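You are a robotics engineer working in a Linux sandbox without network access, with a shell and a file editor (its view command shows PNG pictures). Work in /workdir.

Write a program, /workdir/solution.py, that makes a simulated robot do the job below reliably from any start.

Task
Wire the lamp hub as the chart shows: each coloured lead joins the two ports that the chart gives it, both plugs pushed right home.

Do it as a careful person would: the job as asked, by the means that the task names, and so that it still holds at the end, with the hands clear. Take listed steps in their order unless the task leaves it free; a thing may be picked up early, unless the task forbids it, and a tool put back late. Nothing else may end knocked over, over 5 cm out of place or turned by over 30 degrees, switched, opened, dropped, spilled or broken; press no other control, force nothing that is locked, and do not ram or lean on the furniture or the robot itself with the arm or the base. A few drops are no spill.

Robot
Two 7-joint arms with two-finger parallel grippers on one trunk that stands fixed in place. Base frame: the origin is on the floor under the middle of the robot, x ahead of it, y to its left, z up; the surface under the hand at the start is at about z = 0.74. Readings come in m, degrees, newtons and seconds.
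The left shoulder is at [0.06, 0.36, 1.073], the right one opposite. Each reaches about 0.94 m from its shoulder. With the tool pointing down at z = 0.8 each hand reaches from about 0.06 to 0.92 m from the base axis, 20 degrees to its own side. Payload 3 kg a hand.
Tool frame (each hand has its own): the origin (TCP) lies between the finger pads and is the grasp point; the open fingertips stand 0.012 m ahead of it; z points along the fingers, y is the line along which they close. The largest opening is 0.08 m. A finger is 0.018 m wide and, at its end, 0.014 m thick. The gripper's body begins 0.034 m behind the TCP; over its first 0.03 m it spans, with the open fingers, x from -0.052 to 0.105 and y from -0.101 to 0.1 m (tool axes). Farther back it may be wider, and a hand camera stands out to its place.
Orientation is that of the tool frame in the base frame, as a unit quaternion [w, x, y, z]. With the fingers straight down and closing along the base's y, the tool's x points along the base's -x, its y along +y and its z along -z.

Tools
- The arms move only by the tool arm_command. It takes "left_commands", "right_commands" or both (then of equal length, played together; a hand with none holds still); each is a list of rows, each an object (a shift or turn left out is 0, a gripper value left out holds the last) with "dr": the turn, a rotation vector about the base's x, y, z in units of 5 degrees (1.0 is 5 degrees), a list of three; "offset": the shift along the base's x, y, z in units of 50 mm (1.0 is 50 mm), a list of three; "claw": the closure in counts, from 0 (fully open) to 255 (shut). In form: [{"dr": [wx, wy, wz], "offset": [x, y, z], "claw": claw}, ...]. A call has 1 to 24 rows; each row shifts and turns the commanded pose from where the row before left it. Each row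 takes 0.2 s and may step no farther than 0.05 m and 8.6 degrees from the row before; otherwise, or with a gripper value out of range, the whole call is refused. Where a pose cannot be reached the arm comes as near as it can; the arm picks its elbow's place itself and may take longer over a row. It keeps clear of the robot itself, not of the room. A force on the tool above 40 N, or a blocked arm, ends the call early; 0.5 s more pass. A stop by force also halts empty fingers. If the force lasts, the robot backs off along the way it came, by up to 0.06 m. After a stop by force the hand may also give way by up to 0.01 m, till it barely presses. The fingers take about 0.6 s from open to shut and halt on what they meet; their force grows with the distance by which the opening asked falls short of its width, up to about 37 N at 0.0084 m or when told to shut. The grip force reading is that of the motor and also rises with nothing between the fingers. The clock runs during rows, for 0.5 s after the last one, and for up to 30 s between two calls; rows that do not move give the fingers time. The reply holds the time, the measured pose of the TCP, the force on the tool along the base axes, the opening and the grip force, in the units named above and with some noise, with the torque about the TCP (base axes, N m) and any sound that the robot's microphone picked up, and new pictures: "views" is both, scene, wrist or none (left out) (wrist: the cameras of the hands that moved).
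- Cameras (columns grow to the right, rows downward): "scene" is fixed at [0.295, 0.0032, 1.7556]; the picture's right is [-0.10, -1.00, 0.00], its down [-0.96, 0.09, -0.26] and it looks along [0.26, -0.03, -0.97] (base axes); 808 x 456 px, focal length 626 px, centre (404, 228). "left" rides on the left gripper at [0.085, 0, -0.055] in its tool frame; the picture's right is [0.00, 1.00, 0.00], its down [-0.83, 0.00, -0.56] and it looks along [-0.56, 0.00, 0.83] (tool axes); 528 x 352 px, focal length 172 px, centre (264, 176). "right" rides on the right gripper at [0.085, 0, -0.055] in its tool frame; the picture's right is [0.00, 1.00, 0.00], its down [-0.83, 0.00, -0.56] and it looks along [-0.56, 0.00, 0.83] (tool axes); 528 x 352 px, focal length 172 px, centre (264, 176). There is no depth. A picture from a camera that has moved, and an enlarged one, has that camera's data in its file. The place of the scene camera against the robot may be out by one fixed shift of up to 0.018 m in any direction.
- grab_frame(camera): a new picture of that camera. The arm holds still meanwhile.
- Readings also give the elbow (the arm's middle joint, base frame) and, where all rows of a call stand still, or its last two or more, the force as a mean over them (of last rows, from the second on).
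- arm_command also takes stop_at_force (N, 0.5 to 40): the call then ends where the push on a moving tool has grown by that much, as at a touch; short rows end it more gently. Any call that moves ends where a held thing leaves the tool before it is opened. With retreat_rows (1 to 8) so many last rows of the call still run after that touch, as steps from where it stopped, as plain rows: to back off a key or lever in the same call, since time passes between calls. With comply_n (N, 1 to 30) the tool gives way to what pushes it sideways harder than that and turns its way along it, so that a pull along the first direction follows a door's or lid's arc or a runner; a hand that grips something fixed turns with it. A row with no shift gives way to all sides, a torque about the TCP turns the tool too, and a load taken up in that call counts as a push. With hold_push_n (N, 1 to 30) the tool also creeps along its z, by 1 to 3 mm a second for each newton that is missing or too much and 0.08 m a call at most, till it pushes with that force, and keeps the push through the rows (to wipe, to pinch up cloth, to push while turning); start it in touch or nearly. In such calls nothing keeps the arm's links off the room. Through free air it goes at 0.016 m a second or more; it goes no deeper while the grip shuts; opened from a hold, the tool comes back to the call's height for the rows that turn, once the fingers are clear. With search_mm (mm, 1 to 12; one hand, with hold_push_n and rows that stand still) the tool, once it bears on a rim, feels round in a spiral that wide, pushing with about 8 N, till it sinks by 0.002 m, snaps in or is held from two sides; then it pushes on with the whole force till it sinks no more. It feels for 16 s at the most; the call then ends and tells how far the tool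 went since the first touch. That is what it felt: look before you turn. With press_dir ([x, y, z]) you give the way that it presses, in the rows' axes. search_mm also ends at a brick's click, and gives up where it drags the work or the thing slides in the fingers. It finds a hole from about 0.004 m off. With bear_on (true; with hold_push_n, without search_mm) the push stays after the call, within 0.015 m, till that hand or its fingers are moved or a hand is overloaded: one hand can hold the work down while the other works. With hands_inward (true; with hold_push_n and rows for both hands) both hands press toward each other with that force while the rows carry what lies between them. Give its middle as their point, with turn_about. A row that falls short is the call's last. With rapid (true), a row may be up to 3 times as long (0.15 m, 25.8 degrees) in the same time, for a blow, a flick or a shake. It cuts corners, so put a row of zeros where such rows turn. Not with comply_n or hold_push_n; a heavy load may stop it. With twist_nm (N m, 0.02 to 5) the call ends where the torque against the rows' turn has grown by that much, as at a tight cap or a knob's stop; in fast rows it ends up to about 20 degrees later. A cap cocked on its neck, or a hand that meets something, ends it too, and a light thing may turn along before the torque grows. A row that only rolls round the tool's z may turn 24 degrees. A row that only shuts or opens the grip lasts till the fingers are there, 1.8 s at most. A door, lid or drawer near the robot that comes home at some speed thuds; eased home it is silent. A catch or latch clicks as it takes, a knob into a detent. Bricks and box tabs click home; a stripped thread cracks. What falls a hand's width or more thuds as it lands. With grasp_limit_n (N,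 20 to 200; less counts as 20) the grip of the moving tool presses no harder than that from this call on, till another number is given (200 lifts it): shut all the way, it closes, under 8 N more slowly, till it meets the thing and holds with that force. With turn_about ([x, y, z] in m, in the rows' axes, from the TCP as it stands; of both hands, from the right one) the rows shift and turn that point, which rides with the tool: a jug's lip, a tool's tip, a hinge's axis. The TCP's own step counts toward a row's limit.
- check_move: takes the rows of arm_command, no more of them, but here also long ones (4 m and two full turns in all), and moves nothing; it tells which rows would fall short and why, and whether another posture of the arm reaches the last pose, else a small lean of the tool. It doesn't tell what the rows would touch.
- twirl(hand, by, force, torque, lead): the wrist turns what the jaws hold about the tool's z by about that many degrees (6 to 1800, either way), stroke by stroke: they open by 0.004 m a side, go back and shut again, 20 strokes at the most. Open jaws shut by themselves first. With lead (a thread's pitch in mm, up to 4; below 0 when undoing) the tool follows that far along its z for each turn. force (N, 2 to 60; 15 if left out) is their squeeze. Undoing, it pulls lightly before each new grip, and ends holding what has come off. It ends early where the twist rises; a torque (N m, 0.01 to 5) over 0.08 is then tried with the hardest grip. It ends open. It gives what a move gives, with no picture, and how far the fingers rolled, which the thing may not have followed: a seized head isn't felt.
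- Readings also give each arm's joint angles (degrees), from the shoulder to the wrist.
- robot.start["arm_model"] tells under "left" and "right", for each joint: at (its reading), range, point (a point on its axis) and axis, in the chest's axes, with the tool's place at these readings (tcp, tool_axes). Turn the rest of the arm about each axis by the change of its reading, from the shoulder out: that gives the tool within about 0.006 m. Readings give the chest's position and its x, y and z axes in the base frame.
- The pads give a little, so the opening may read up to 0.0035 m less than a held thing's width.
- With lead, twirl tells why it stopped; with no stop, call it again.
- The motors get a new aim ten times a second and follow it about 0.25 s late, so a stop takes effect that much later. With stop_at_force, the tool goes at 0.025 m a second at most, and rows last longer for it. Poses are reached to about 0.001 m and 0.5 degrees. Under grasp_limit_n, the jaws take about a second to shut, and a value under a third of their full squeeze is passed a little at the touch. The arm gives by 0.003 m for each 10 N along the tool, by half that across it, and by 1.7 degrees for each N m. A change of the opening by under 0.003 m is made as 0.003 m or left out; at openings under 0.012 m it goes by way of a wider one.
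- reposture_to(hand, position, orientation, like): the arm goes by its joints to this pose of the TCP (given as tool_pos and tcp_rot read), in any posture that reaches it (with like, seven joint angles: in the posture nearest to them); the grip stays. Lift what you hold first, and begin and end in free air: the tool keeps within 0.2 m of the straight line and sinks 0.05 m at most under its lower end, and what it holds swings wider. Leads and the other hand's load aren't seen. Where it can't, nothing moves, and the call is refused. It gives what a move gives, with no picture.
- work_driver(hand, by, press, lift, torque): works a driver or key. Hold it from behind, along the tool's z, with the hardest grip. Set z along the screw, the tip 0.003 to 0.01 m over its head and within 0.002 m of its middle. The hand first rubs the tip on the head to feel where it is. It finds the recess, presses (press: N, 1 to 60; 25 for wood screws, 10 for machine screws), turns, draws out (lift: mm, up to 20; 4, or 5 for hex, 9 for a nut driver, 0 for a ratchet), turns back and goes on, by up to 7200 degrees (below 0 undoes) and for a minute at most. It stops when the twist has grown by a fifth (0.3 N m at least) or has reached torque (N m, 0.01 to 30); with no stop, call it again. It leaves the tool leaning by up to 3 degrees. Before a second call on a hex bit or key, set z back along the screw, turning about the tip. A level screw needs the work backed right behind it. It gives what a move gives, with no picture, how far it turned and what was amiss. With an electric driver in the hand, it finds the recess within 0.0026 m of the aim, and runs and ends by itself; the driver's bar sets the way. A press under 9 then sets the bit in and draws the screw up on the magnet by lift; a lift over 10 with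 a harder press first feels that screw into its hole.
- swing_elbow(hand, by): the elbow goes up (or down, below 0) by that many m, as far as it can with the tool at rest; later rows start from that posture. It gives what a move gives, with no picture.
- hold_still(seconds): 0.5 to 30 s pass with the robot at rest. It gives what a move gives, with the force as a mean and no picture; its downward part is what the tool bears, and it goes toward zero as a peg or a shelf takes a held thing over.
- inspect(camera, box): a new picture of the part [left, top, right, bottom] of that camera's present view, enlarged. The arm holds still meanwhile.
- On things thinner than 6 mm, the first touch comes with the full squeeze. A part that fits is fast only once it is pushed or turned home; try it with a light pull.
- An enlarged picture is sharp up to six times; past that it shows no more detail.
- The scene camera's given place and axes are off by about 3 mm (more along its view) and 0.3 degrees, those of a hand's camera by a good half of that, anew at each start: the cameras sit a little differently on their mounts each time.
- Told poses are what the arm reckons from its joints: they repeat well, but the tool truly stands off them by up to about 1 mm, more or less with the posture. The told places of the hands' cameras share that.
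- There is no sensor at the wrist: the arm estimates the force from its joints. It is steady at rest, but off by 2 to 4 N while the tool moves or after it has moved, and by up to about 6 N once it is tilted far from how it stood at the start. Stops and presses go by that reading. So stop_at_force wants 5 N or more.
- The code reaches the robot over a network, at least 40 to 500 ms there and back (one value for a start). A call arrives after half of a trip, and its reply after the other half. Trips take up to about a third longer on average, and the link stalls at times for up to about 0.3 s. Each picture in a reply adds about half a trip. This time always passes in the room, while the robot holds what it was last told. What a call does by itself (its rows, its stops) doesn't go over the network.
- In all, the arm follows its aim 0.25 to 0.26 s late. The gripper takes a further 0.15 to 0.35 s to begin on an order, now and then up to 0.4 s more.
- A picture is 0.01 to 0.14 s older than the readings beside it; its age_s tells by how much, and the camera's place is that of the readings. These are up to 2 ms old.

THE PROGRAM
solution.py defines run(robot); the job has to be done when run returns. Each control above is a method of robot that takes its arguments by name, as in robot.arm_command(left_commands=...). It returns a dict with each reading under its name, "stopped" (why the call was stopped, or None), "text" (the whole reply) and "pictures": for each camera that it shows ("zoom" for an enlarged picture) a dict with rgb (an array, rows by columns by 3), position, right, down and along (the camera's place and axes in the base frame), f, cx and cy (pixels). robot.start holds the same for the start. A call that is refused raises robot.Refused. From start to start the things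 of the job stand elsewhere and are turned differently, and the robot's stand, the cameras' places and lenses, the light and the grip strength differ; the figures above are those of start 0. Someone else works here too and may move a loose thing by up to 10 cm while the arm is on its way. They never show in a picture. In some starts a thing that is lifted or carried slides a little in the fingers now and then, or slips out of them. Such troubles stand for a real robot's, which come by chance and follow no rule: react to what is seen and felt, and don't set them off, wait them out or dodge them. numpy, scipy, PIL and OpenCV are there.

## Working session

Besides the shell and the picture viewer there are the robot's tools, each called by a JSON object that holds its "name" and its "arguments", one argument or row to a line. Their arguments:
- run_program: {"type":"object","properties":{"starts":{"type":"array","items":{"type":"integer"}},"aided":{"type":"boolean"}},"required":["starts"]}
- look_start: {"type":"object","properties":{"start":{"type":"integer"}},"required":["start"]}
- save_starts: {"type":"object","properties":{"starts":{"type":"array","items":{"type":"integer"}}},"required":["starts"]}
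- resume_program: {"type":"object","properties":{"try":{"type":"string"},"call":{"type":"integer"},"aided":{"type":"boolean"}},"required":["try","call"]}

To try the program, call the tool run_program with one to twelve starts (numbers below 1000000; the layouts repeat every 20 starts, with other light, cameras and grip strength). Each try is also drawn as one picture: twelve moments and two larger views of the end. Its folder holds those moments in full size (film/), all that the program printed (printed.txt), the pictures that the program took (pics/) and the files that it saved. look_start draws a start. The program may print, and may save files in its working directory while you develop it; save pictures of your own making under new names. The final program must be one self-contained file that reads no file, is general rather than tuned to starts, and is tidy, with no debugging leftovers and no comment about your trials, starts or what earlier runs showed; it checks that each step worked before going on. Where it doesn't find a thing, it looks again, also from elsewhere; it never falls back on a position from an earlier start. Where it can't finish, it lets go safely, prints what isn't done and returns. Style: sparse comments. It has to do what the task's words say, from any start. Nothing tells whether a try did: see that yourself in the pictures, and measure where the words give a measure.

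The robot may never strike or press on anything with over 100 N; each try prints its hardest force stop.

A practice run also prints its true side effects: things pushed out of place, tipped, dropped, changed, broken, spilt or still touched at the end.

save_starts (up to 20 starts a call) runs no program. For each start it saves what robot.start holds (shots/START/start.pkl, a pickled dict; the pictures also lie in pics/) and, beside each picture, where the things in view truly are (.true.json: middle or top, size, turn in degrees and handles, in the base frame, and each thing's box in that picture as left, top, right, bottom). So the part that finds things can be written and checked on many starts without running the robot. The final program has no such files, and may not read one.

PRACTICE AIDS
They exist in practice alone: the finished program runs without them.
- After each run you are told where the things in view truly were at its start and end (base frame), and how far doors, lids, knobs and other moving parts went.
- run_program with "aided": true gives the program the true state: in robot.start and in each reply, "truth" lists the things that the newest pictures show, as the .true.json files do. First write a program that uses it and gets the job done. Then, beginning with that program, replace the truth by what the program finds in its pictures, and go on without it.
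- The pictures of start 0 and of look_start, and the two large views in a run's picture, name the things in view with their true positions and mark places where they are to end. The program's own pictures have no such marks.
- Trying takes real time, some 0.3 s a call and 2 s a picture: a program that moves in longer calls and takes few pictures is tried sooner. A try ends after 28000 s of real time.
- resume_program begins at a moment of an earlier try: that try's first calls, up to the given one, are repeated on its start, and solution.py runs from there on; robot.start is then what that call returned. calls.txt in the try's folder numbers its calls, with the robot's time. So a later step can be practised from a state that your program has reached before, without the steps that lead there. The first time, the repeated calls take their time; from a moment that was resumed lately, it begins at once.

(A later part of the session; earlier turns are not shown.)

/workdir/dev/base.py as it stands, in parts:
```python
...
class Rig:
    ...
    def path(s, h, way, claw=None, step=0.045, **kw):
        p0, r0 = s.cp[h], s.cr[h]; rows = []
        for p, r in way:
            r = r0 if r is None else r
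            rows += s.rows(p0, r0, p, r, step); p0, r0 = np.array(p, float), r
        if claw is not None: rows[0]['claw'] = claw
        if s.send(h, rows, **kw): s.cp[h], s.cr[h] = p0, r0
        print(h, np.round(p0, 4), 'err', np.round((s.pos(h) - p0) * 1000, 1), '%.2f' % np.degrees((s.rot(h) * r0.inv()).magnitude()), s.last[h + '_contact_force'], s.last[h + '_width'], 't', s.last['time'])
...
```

{"name": "run_program", "arguments": {
  "starts": [262,263,265,266,271,272,274,278,279]
}}

```text
start 262: the program ran to its end; ended at 1700 s after 977 calls; force stops 0; side effects: none; picture: runs/026_start262/film.png
truly, at the start (base frame, m): yellow lead middle [0.393, -0.038, 0.752]; yellow jack plug middle [0.519, -0.013, 0.755], turned -90.0 degrees; yellow jack plug middle [0.519, -0.061, 0.755], turned -90.0 degrees; blue lead middle [0.39, 0.402, 0.752]; blue jack plug middle [0.517, 0.427, 0.755], turned -90.0 degrees; blue jack plug middle [0.517, 0.379, 0.755], turned -90.0 degrees; purple lead middle [0.394, -0.258, 0.752]; purple jack plug middle [0.52, -0.233, 0.755], turned -90.0 degrees; purple jack plug middle [0.52, -0.281, 0.755], turned -90.0 degrees; green lead middle [0.392, 0.182, 0.752]; green jack plug middle [0.518, 0.207, 0.755], turned -90.0 degrees; green jack plug middle [0.518, 0.159, 0.755], turned -90.0 degrees; orange lead middle [0.391, 0.292, 0.752]; orange jack plug middle [0.517, 0.317, 0.755], turned -90.0 degrees; orange jack plug middle [0.517, 0.269, 0.755], turned -90.0 degrees; white lead middle [0.394, -0.148, 0.752]
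truly, at the end (base frame, m): yellow lead middle [0.459, 0.282, 0.774]; yellow jack plug middle [0.571, 0.334, 0.786], turned 91.0 degrees; yellow jack plug middle [0.573, 0.224, 0.786], turned -90.0 degrees; blue lead middle [0.503, 0.046, 0.783]; blue jack plug middle [0.572, 0.184, 0.786], turned -89.0 degrees; blue jack plug middle [0.573, -0.086, 0.786], turned 90.0 degrees; purple lead middle [0.48, 0.252, 0.792]; purple jack plug middle [0.573, 0.144, 0.786], turned 90.0 degrees; purple jack plug middle [0.571, 0.374, 0.786], turned 90.0 degrees; green lead middle [0.475, -0.007, 0.778]; green jack plug middle [0.575, -0.126, 0.786], turned -90.0 degrees; green jack plug middle [0.573, 0.104, 0.786], turned -89.0 degrees; orange lead middle [0.473, 0.193, 0.78]; orange jack plug middle [0.573, 0.064, 0.786], turned -90.0 degrees; orange jack plug middle [0.572, 0.294, 0.786], turned 90.0 degrees; white lead middle [0.466, -0.105, 0.767]
All leads are wired as the chart shows.

start 263: the program ran to its end; ended at 1678 s after 966 calls; force stops 0; side effects: none; picture: runs/026_start263/film.png
truly, at the start (base frame, m): yellow lead middle [0.391, -0.192, 0.752]; yellow jack plug middle [0.517, -0.167, 0.755], turned -89.0 degrees; yellow jack plug middle [0.517, -0.215, 0.755], turned -90.0 degrees; blue lead middle [0.387, 0.248, 0.752]; blue jack plug middle [0.513, 0.273, 0.755], turned -89.0 degrees; blue jack plug middle [0.514, 0.225, 0.755], turned -90.0 degrees; purple lead middle [0.393, -0.412, 0.752]; purple jack plug middle [0.519, -0.387, 0.755], turned -89.0 degrees; purple jack plug middle [0.519, -0.435, 0.755], turned -90.0 degrees; green lead middle [0.389, 0.028, 0.752]; green jack plug middle [0.515, 0.053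, 0.755], turned -89.0 degrees; green jack plug middle [0.516, 0.005, 0.755], turned -90.0 degrees; orange lead middle [0.388, 0.138, 0.752]; orange jack plug middle [0.514, 0.163, 0.755], turned -89.0 degrees; orange jack plug middle [0.515, 0.115, 0.755], turned -90.0 degrees; white lead middle [0.392, -0.302, 0.752]
truly, at the end (base frame, m): yellow lead middle [0.458, 0.112, 0.777]; yellow jack plug middle [0.568, 0.179, 0.786], turned 91.0 degrees; yellow jack plug middle [0.57, 0.069, 0.786], turned -90.0 degrees; blue lead middle [0.492, -0.104, 0.779]; blue jack plug middle [0.569, 0.029, 0.786], turned -89.0 degrees; blue jack plug middle [0.571, -0.241, 0.786], turned 89.0 degrees; purple lead middle [0.478, 0.096, 0.789]; purple jack plug middle [0.57, -0.011, 0.786], turned 90.0 degrees; purple jack plug middle [0.568, 0.219, 0.786], turned 90.0 degrees; green lead middle [0.471, -0.162, 0.778]; green jack plug middle [0.571, -0.281, 0.786], turned -90.0 degrees; green jack plug middle [0.57, -0.051, 0.786], turned -89.0 degrees; orange lead middle [0.472, 0.038, 0.78]; orange jack plug middle [0.57, -0.091, 0.786], turned -90.0 degrees; orange jack plug middle [0.57, 0.139, 0.786], turned 90.0 degrees; white lead middle [0.464, -0.26, 0.767]
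All leads are wired as the chart shows.

start 265: the program ran to its end; ended at 1614 s after 925 calls; force stops 0; side effects: none; picture: runs/026_start265/film.png
truly, at the start (base frame, m): yellow lead middle [0.39, -0.147, 0.752]; yellow jack plug middle [0.516, -0.124, 0.755], turned -90.0 degrees; yellow jack plug middle [0.516, -0.172, 0.755], turned -91.0 degrees; blue lead middle [0.394, 0.293, 0.752]; blue jack plug middle [0.52, 0.316, 0.755], turned -90.0 degrees; blue jack plug middle [0.52, 0.268, 0.755], turned -91.0 degrees; purple lead middle [0.388, -0.367, 0.752]; purple jack plug middle [0.514, -0.344, 0.755], turned -90.0 degrees; purple jack plug middle [0.514, -0.392, 0.755], turned -91.0 degrees; green lead middle [0.392, 0.073, 0.752]; green jack plug middle [0.518, 0.096, 0.755], turned -90.0 degrees; green jack plug middle [0.518, 0.048, 0.755], turned -91.0 degrees; orange lead middle [0.393, 0.183, 0.752]; orange jack plug middle [0.519, 0.206, 0.755], turned -90.0 degrees; orange jack plug middle [0.519, 0.158, 0.755], turned -91.0 degrees; white lead middle [0.389, -0.257, 0.752]
truly, at the end (base frame, m): yellow lead middle [0.461, 0.16, 0.774]; yellow jack plug middle [0.573, 0.221, 0.785], turned 91.0 degrees; yellow jack plug middle [0.572, 0.112, 0.786], turned -91.0 degrees; blue lead middle [0.511, -0.058, 0.781]; blue jack plug middle [0.572, 0.072, 0.786], turned -90.0 degrees; blue jack plug middle [0.569, -0.198, 0.786], turned 89.0 degrees; purple lead middle [0.511, 0.094, 0.788]; purple jack plug middle [0.572, 0.031, 0.786], turned 90.0 degrees; purple jack plug middle [0.574, 0.261, 0.786], turned 91.0 degrees; green lead middle [0.508, -0.1, 0.778]; green jack plug middle [0.57, -0.238, 0.786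], turned -92.0 degrees; green jack plug middle [0.572, -0.009, 0.786], turned -90.0 degrees; orange lead middle [0.464, 0.074, 0.773]; orange jack plug middle [0.571, -0.048, 0.786], turned -91.0 degrees; orange jack plug middle [0.574, 0.181, 0.786], turned 90.0 degrees; white lead middle [0.505, -0.165, 0.788]
All leads are wired as the chart shows.

start 266: the program ran to its end; ended at 1680 s after 937 calls; force stops 1, the hardest at 40 N; side effects: none; picture: runs/026_start266/film.png
truly, at the start (base frame, m): yellow lead middle [0.494, -0.03, 0.752]; yellow jack plug middle [0.619, -0.004, 0.755], turned -89.0 degrees; yellow jack plug middle [0.62, -0.052, 0.755], turned -89.0 degrees; blue lead middle [0.488, 0.41, 0.752]; blue jack plug middle [0.613, 0.436, 0.755], turned -89.0 degrees; blue jack plug middle [0.614, 0.388, 0.755], turned -89.0 degrees; purple lead middle [0.497, -0.25, 0.752]; purple jack plug middle [0.622, -0.224, 0.755], turned -89.0 degrees; purple jack plug middle [0.623, -0.272, 0.755], turned -89.0 degrees; green lead middle [0.491, 0.19, 0.752]; green jack plug middle [0.616, 0.216, 0.755], turned -89.0 degrees; green jack plug middle [0.617, 0.168, 0.755], turned -89.0 degrees; orange lead middle [0.489, 0.3, 0.752]; orange jack plug middle [0.615, 0.326, 0.755], turned -89.0 degrees; orange jack plug middle [0.616, 0.278, 0.755], turned -89.0 degrees; white lead middle [0.495, -0.14, 0.752]
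truly, at the end (base frame, m): yellow lead middle [0.558, 0.28, 0.777]; yellow jack plug middle [0.669, 0.343, 0.786], turned 92.0 degrees; yellow jack plug middle [0.67, 0.233, 0.786], turned -90.0 degrees; blue lead middle [0.598, 0.057, 0.784]; blue jack plug middle [0.67, 0.193, 0.786], turned -88.0 degrees; blue jack plug middle [0.674, -0.077, 0.786], turned 90.0 degrees; purple lead middle [0.587, 0.268, 0.791]; purple jack plug middle [0.671, 0.153, 0.786], turned 90.0 degrees; purple jack plug middle [0.668, 0.383, 0.786], turned 91.0 degrees; green lead middle [0.589, -0.005, 0.771]; green jack plug middle [0.672, 0.113, 0.786], turned -88.0 degrees; green jack plug middle [0.675, -0.117, 0.786], turned -90.0 degrees; orange lead middle [0.587, 0.211, 0.779]; orange jack plug middle [0.672, 0.073, 0.786], turned -90.0 degrees; orange jack plug middle [0.67, 0.303, 0.786], turned 91.0 degrees; white lead middle [0.567, -0.098, 0.766]
All leads are wired as the chart shows.

start 271: the program ran to its end; ended at 1822 s after 1018 calls; force stops 1, the hardest at 40 N; side effects: none; picture: runs/026_start271/film.png
truly, at the start (base frame, m): yellow lead middle [0.54, -0.062, 0.752]; yellow jack plug middle [0.666, -0.038, 0.755], turned -90.0 degrees; yellow jack plug middle [0.666, -0.086, 0.755], turned -90.0 degrees; blue lead middle [0.538, 0.378, 0.752]; blue jack plug middle [0.665, 0.402, 0.755], turned -90.0 degrees; blue jack plug middle [0.665, 0.355, 0.755], turned -90.0 degrees; purple lead middle [0.541, -0.282, 0.752]; purple jack plug middle [0.667, -0.258, 0.755], turned -90.0 degrees; purple jack plug middle [0.667, -0.306, 0.755], turned -90.0 degrees; green lead middle [0.54, 0.158, 0.752]; green jack plug middle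 [0.665, 0.182, 0.755], turned -90.0 degrees; green jack plug middle [0.666, 0.134, 0.755], turned -90.0 degrees; orange lead middle [0.539, 0.268, 0.752]; orange jack plug middle [0.665, 0.292, 0.755], turned -90.0 degrees; orange jack plug middle [0.665, 0.244, 0.755], turned -90.0 degrees; white lead middle [0.541, -0.172, 0.752]
truly, at the end (base frame, m): yellow lead middle [0.609, 0.243, 0.773]; yellow jack plug middle [0.719, 0.309, 0.786], turned 91.0 degrees; yellow jack plug middle [0.721, 0.2, 0.786], turned -90.0 degrees; blue lead middle [0.652, 0.022, 0.785]; blue jack plug middle [0.72, 0.159, 0.786], turned -89.0 degrees; blue jack plug middle [0.721, -0.11, 0.786], turned 90.0 degrees; purple lead middle [0.638, 0.235, 0.791]; purple jack plug middle [0.72, 0.12, 0.786], turned 90.0 degrees; purple jack plug middle [0.719, 0.349, 0.786], turned 91.0 degrees; green lead middle [0.625, -0.034, 0.78]; green jack plug middle [0.722, -0.15, 0.786], turned -90.0 degrees; green jack plug middle [0.721, 0.079, 0.786], turned -89.0 degrees; orange lead middle [0.638, 0.178, 0.778]; orange jack plug middle [0.721, 0.04, 0.786], turned -90.0 degrees; orange jack plug middle [0.719, 0.269, 0.786], turned 90.0 degrees; white lead middle [0.614, -0.13, 0.767]
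All leads are wired as the chart shows.

start 272: the program ran to its end; ended at 1569 s after 944 calls; force stops 0; side effects: none; picture: runs/026_start272/film.png
truly, at the start (base frame, m): yellow lead middle [0.544, -0.147, 0.752]; yellow jack plug middle [0.67, -0.12, 0.755], turned -89.0 degrees; yellow jack plug middle [0.671, -0.168, 0.755], turned -89.0 degrees; blue lead middle [0.534, 0.293, 0.752]; blue jack plug middle [0.66, 0.32, 0.755], turned -89.0 degrees; blue jack plug middle [0.661, 0.272, 0.755], turned -89.0 degrees; purple lead middle [0.549, -0.367, 0.752]; purple jack plug middle [0.674, -0.34, 0.755], turned -89.0 degrees; purple jack plug middle [0.675, -0.388, 0.755], turned -89.0 degrees; green lead middle [0.539, 0.073, 0.752]; green jack plug middle [0.665, 0.1, 0.755], turned -89.0 degrees; green jack plug middle [0.666, 0.052, 0.755], turned -89.0 degrees; orange lead middle [0.537, 0.183, 0.752]; orange jack plug middle [0.662, 0.21, 0.755], turned -89.0 degrees; orange jack plug middle [0.663, 0.162, 0.755], turned -89.0 degrees; white lead middle [0.547, -0.257, 0.752]
truly, at the end (base frame, m): yellow lead middle [0.606, 0.173, 0.773]; yellow jack plug middle [0.717, 0.227, 0.786], turned 92.0 degrees; yellow jack plug middle [0.719, 0.117, 0.786], turned -89.0 degrees; blue lead middle [0.654, -0.062, 0.784]; blue jack plug middle [0.72, 0.077, 0.786], turned -88.0 degrees; blue jack plug middle [0.727, -0.193, 0.786], turned 91.0 degrees; purple lead middle [0.634, 0.152, 0.782]; purple jack plug middle [0.721, 0.037, 0.786], turned 90.0 degrees; purple jack plug middle [0.716, 0.267, 0.786], turned -89.0 degrees; green lead middle [0.625, -0.116, 0.778]; green jack plug middle [0.727, -0.233, 0.786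], turned -90.0 degrees; green jack plug middle [0.722, -0.003, 0.786], turned -88.0 degrees; orange lead middle [0.614, 0.079, 0.778]; orange jack plug middle [0.722, -0.043, 0.786], turned -89.0 degrees; orange jack plug middle [0.717, 0.187, 0.786], turned 91.0 degrees; white lead middle [0.618, -0.214, 0.766]
All leads are wired as the chart shows.

start 274: the program ran to its end; ended at 1568 s after 940 calls; force stops 0; side effects: none; picture: runs/026_start274/film.png
truly, at the start (base frame, m): yellow lead middle [0.392, -0.01, 0.752]; yellow jack plug middle [0.518, 0.014, 0.755], turned -90.0 degrees; yellow jack plug middle [0.518, -0.034, 0.755], turned -90.0 degrees; blue lead middle [0.392, 0.43, 0.752]; blue jack plug middle [0.518, 0.454, 0.755], turned -90.0 degrees; blue jack plug middle [0.518, 0.406, 0.755], turned -90.0 degrees; purple lead middle [0.392, -0.23, 0.752]; purple jack plug middle [0.518, -0.206, 0.755], turned -90.0 degrees; purple jack plug middle [0.518, -0.254, 0.755], turned -90.0 degrees; green lead middle [0.393, 0.21, 0.752]; green jack plug middle [0.518, 0.234, 0.755], turned -90.0 degrees; green jack plug middle [0.518, 0.186, 0.755], turned -90.0 degrees; orange lead middle [0.392, 0.32, 0.752]; orange jack plug middle [0.518, 0.344, 0.755], turned -90.0 degrees; orange jack plug middle [0.518, 0.296, 0.755], turned -90.0 degrees; white lead middle [0.393, -0.12, 0.752]
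truly, at the end (base frame, m): yellow lead middle [0.459, 0.307, 0.771]; yellow jack plug middle [0.573, 0.361, 0.786], turned 91.0 degrees; yellow jack plug middle [0.572, 0.251, 0.786], turned -91.0 degrees; blue lead middle [0.502, 0.074, 0.785]; blue jack plug middle [0.572, 0.21, 0.786], turned -89.0 degrees; blue jack plug middle [0.573, -0.059, 0.786], turned 90.0 degrees; purple lead middle [0.486, 0.285, 0.792]; purple jack plug middle [0.572, 0.171, 0.786], turned 90.0 degrees; purple jack plug middle [0.572, 0.4, 0.786], turned 93.0 degrees; green lead middle [0.474, 0.02, 0.778]; green jack plug middle [0.572, -0.099, 0.786], turned -91.0 degrees; green jack plug middle [0.572, 0.13, 0.786], turned -89.0 degrees; orange lead middle [0.485, 0.228, 0.779]; orange jack plug middle [0.571, 0.091, 0.786], turned -91.0 degrees; orange jack plug middle [0.572, 0.321, 0.786], turned 90.0 degrees; white lead middle [0.464, -0.078, 0.766]
All leads are wired as the chart shows.

start 278: the program ran to its end; ended at 1498 s after 940 calls; force stops 2, the hardest at 40 N; side effects: none; picture: runs/026_start278/film.png
truly, at the start (base frame, m): yellow lead middle [0.392, -0.182, 0.752]; yellow jack plug middle [0.518, -0.159, 0.755], turned -90.0 degrees; yellow jack plug middle [0.518, -0.206, 0.755], turned -90.0 degrees; blue lead middle [0.392, 0.257, 0.752]; blue jack plug middle [0.518, 0.282, 0.755], turned -90.0 degrees; blue jack plug middle [0.518, 0.234, 0.755], turned -90.0 degrees; purple lead middle [0.392, -0.402, 0.752]; purple jack plug middle [0.518, -0.379, 0.755], turned -90.0 degrees; purple jack plug middle [0.518, -0.426, 0.755], turned -90.0 degrees; green lead middle [0.392, 0.037, 0.752]; green jack plug middle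 [0.518, 0.061, 0.755], turned -90.0 degrees; green jack plug middle [0.518, 0.014, 0.755], turned -90.0 degrees; orange lead middle [0.392, 0.148, 0.752]; orange jack plug middle [0.518, 0.171, 0.755], turned -90.0 degrees; orange jack plug middle [0.518, 0.124, 0.755], turned -90.0 degrees; white lead middle [0.392, -0.293, 0.752]
truly, at the end (base frame, m): yellow lead middle [0.46, 0.126, 0.777]; yellow jack plug middle [0.572, 0.187, 0.786], turned 90.0 degrees; yellow jack plug middle [0.571, 0.077, 0.786], turned -90.0 degrees; blue lead middle [0.494, -0.096, 0.78]; blue jack plug middle [0.571, 0.037, 0.786], turned -89.0 degrees; blue jack plug middle [0.571, -0.232, 0.786], turned 89.0 degrees; purple lead middle [0.485, 0.108, 0.79]; purple jack plug middle [0.572, -0.003, 0.786], turned 90.0 degrees; purple jack plug middle [0.571, 0.227, 0.786], turned 90.0 degrees; green lead middle [0.473, -0.153, 0.778]; green jack plug middle [0.572, -0.272, 0.786], turned -91.0 degrees; green jack plug middle [0.572, -0.043, 0.786], turned -89.0 degrees; orange lead middle [0.484, 0.057, 0.778]; orange jack plug middle [0.572, -0.082, 0.786], turned -91.0 degrees; orange jack plug middle [0.571, 0.147, 0.786], turned 90.0 degrees; white lead middle [0.463, -0.251, 0.766]
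All leads are wired as the chart shows.

start 279: the program ran to its end; ended at 1763 s after 933 calls; force stops 0; side effects: none; picture: runs/026_start279/film.png
truly, at the start (base frame, m): yellow lead middle [0.398, -0.109, 0.752]; yellow jack plug middle [0.524, -0.085, 0.755], turned -90.0 degrees; yellow jack plug middle [0.524, -0.133, 0.755], turned -90.0 degrees; blue lead middle [0.397, 0.33, 0.752]; blue jack plug middle [0.524, 0.355, 0.755], turned -90.0 degrees; blue jack plug middle [0.524, 0.307, 0.755], turned -90.0 degrees; purple lead middle [0.399, -0.329, 0.752]; purple jack plug middle [0.525, -0.305, 0.755], turned -90.0 degrees; purple jack plug middle [0.525, -0.353, 0.755], turned -90.0 degrees; green lead middle [0.398, 0.11, 0.752]; green jack plug middle [0.524, 0.135, 0.755], turned -90.0 degrees; green jack plug middle [0.524, 0.087, 0.755], turned -90.0 degrees; orange lead middle [0.398, 0.221, 0.752]; orange jack plug middle [0.524, 0.245, 0.755], turned -90.0 degrees; orange jack plug middle [0.524, 0.197, 0.755], turned -90.0 degrees; white lead middle [0.399, -0.22, 0.752]
truly, at the end (base frame, m): yellow lead middle [0.468, 0.196, 0.776]; yellow jack plug middle [0.579, 0.261, 0.786], turned 91.0 degrees; yellow jack plug middle [0.579, 0.151, 0.786], turned -90.0 degrees; blue lead middle [0.51, -0.025, 0.785]; blue jack plug middle [0.578, 0.111, 0.786], turned -89.0 degrees; blue jack plug middle [0.579, -0.159, 0.786], turned 90.0 degrees; purple lead middle [0.493, 0.187, 0.79]; purple jack plug middle [0.578, 0.071, 0.786], turned 90.0 degrees; purple jack plug middle [0.578, 0.301, 0.786], turned 91.0 degrees; green lead middle [0.48, -0.08, 0.778]; green jack plug middle [0.579, -0.199, 0.786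], turned -91.0 degrees; green jack plug middle [0.579, 0.031, 0.786], turned -89.0 degrees; orange lead middle [0.493, 0.13, 0.779]; orange jack plug middle [0.579, -0.009, 0.786], turned -91.0 degrees; orange jack plug middle [0.578, 0.221, 0.786], turned 90.0 degrees; white lead middle [0.471, -0.178, 0.767]
All leads are wired as the chart shows.
```

```bash
cd /workdir; cmp solution.py old/final_025.py && echo same; python - <<'EOF'
import glob,os
from PIL import Image, ImageDraw
runs=sorted(glob.glob('runs/026_start*'))
w,h=264,176
M=Image.new('RGB',(w*6,h*3))
for k,R in enumerate(runs):
    fs=sorted(glob.glob(R+'/pics/*_zoom.png'),key=lambda f:int(os.path.basename(f).split('_')[0]))[-14:]
    for j,p in enumerate((8,12)):
        im=Image.open(fs[p]).convert('RGB').resize((w,h)); ImageDraw.Draw(im).text((3,3),'%s port %d'%(R[-3:],p),fill=(255,255,0))
        M.paste(im,(((k%3)*2+j)*w,(k//3)*h))
M.save('v/a.png')
EOF
grep -n -E "^\s*#|  # " solution.py | cut -c1-150; grep -n -E "^import|^from|print\(" solution.py
```

```text
same
14:# Hue in degrees and least saturation of each lead, after balancing on the grey mat.
20:# The plug: pin, barrel and strain relief, then the cord.
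96:        # White is told from the mat by being warmer, and brighter than its surroundings in every channel.
154:# A plug's pose is x, y, z of its barrel's middle, then the yaw and pitch of its pin.
474:# The hand. BODY holds the lowest corners of its housing, in the tool frame.
502:        self.floor = self.seen_floor = None  # the board's level by touch and by camera
503:        self.seen_middle = None  # where, across the fingers, the camera sees a held plug
664:    # From coarse to fine: the size of a cell, the cells searched each way, the turns tried.
901:ROUGH_LEVEL = 0.75  # of the board, until it has been felt
947:    # Getting to know the board
1071:    # Handling a plug
1238:    # Plugging in
1363:    # The job
2:import contextlib
3:import itertools
4:from collections import Counter
5:from dataclasses import dataclass
7:import cv2
8:import numpy as np
9:from scipy import ndimage
10:from scipy.optimize import least_squares
11:from scipy.signal import find_peaks
12:from scipy.spatial.transform import Rotation
1464:        print(trouble)
1470:    print('Not wired: ' + ', '.join(sorted(undone)) if undone else 'All leads are wired as the chart shows.')
```

View /workdir/v/a.png

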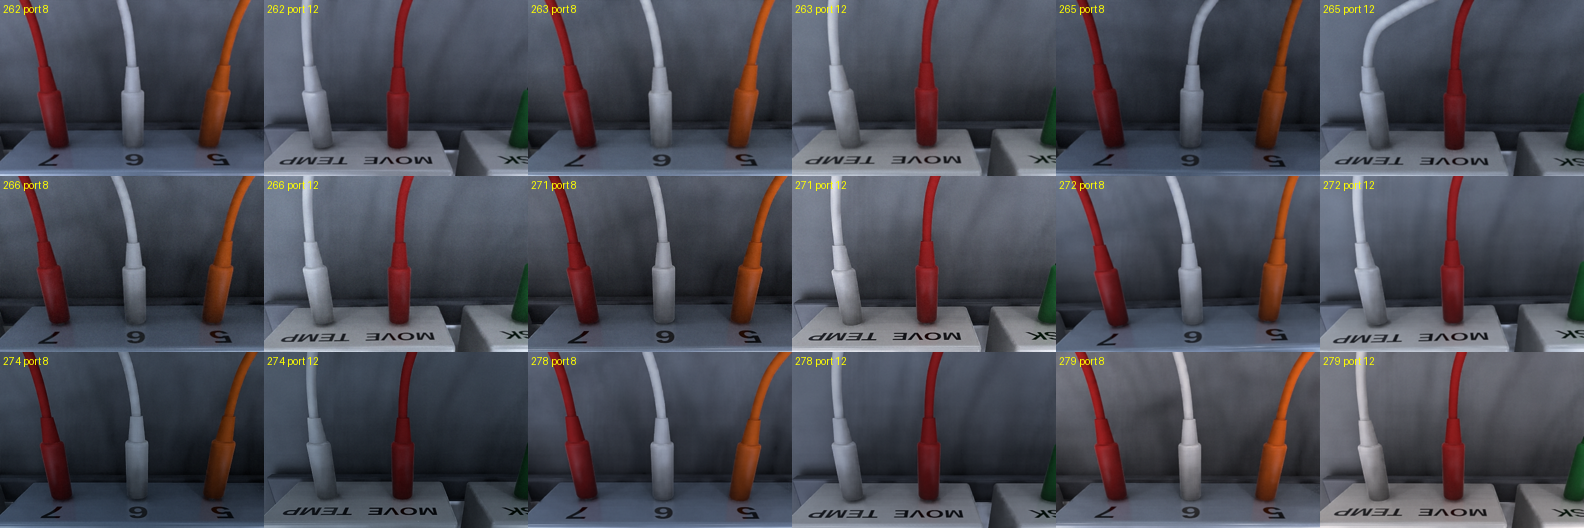

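View /workdir/runs/026_start265/film.png

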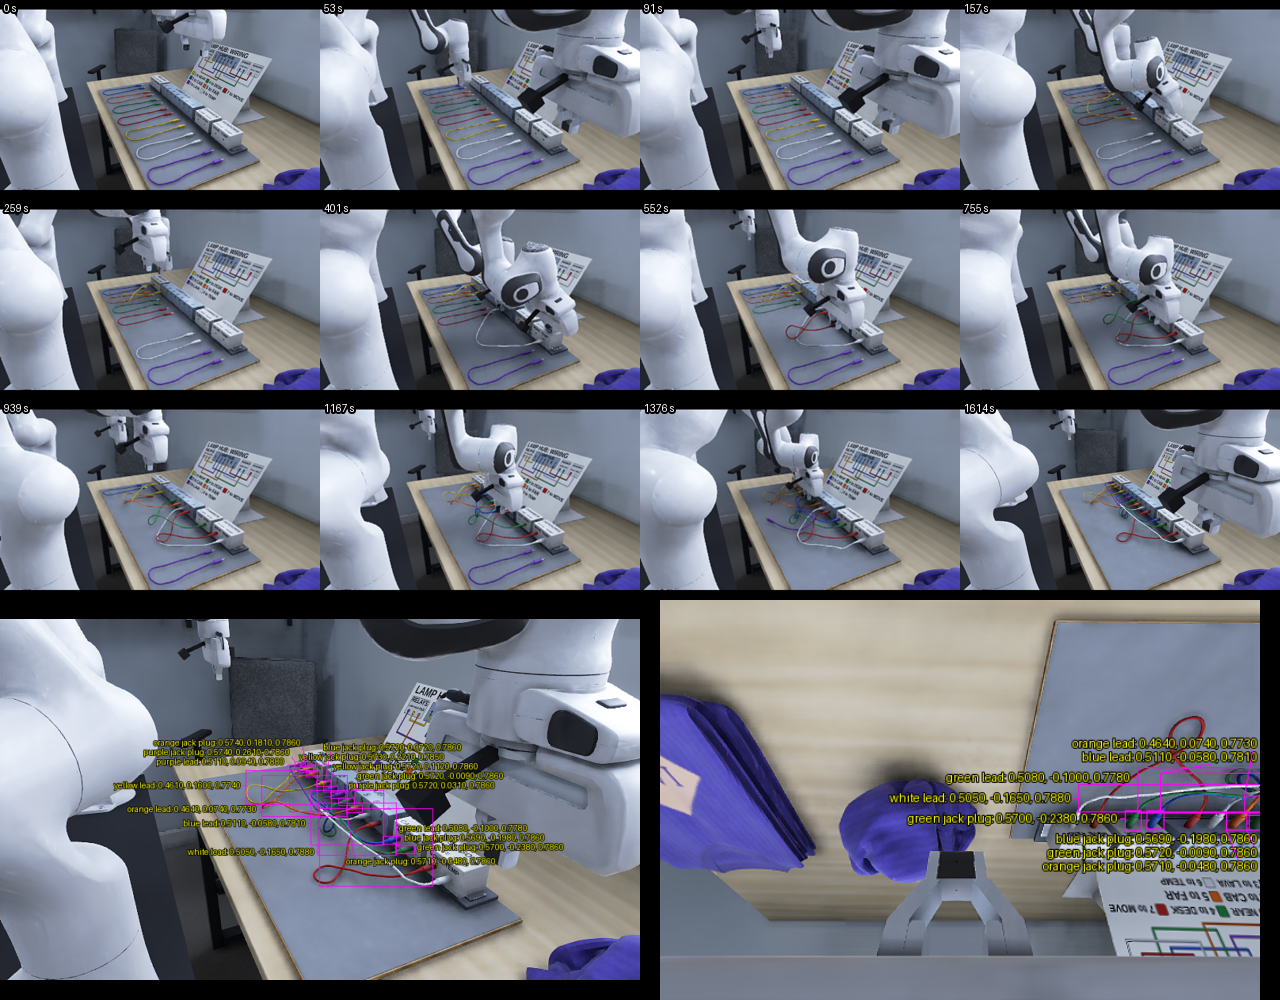

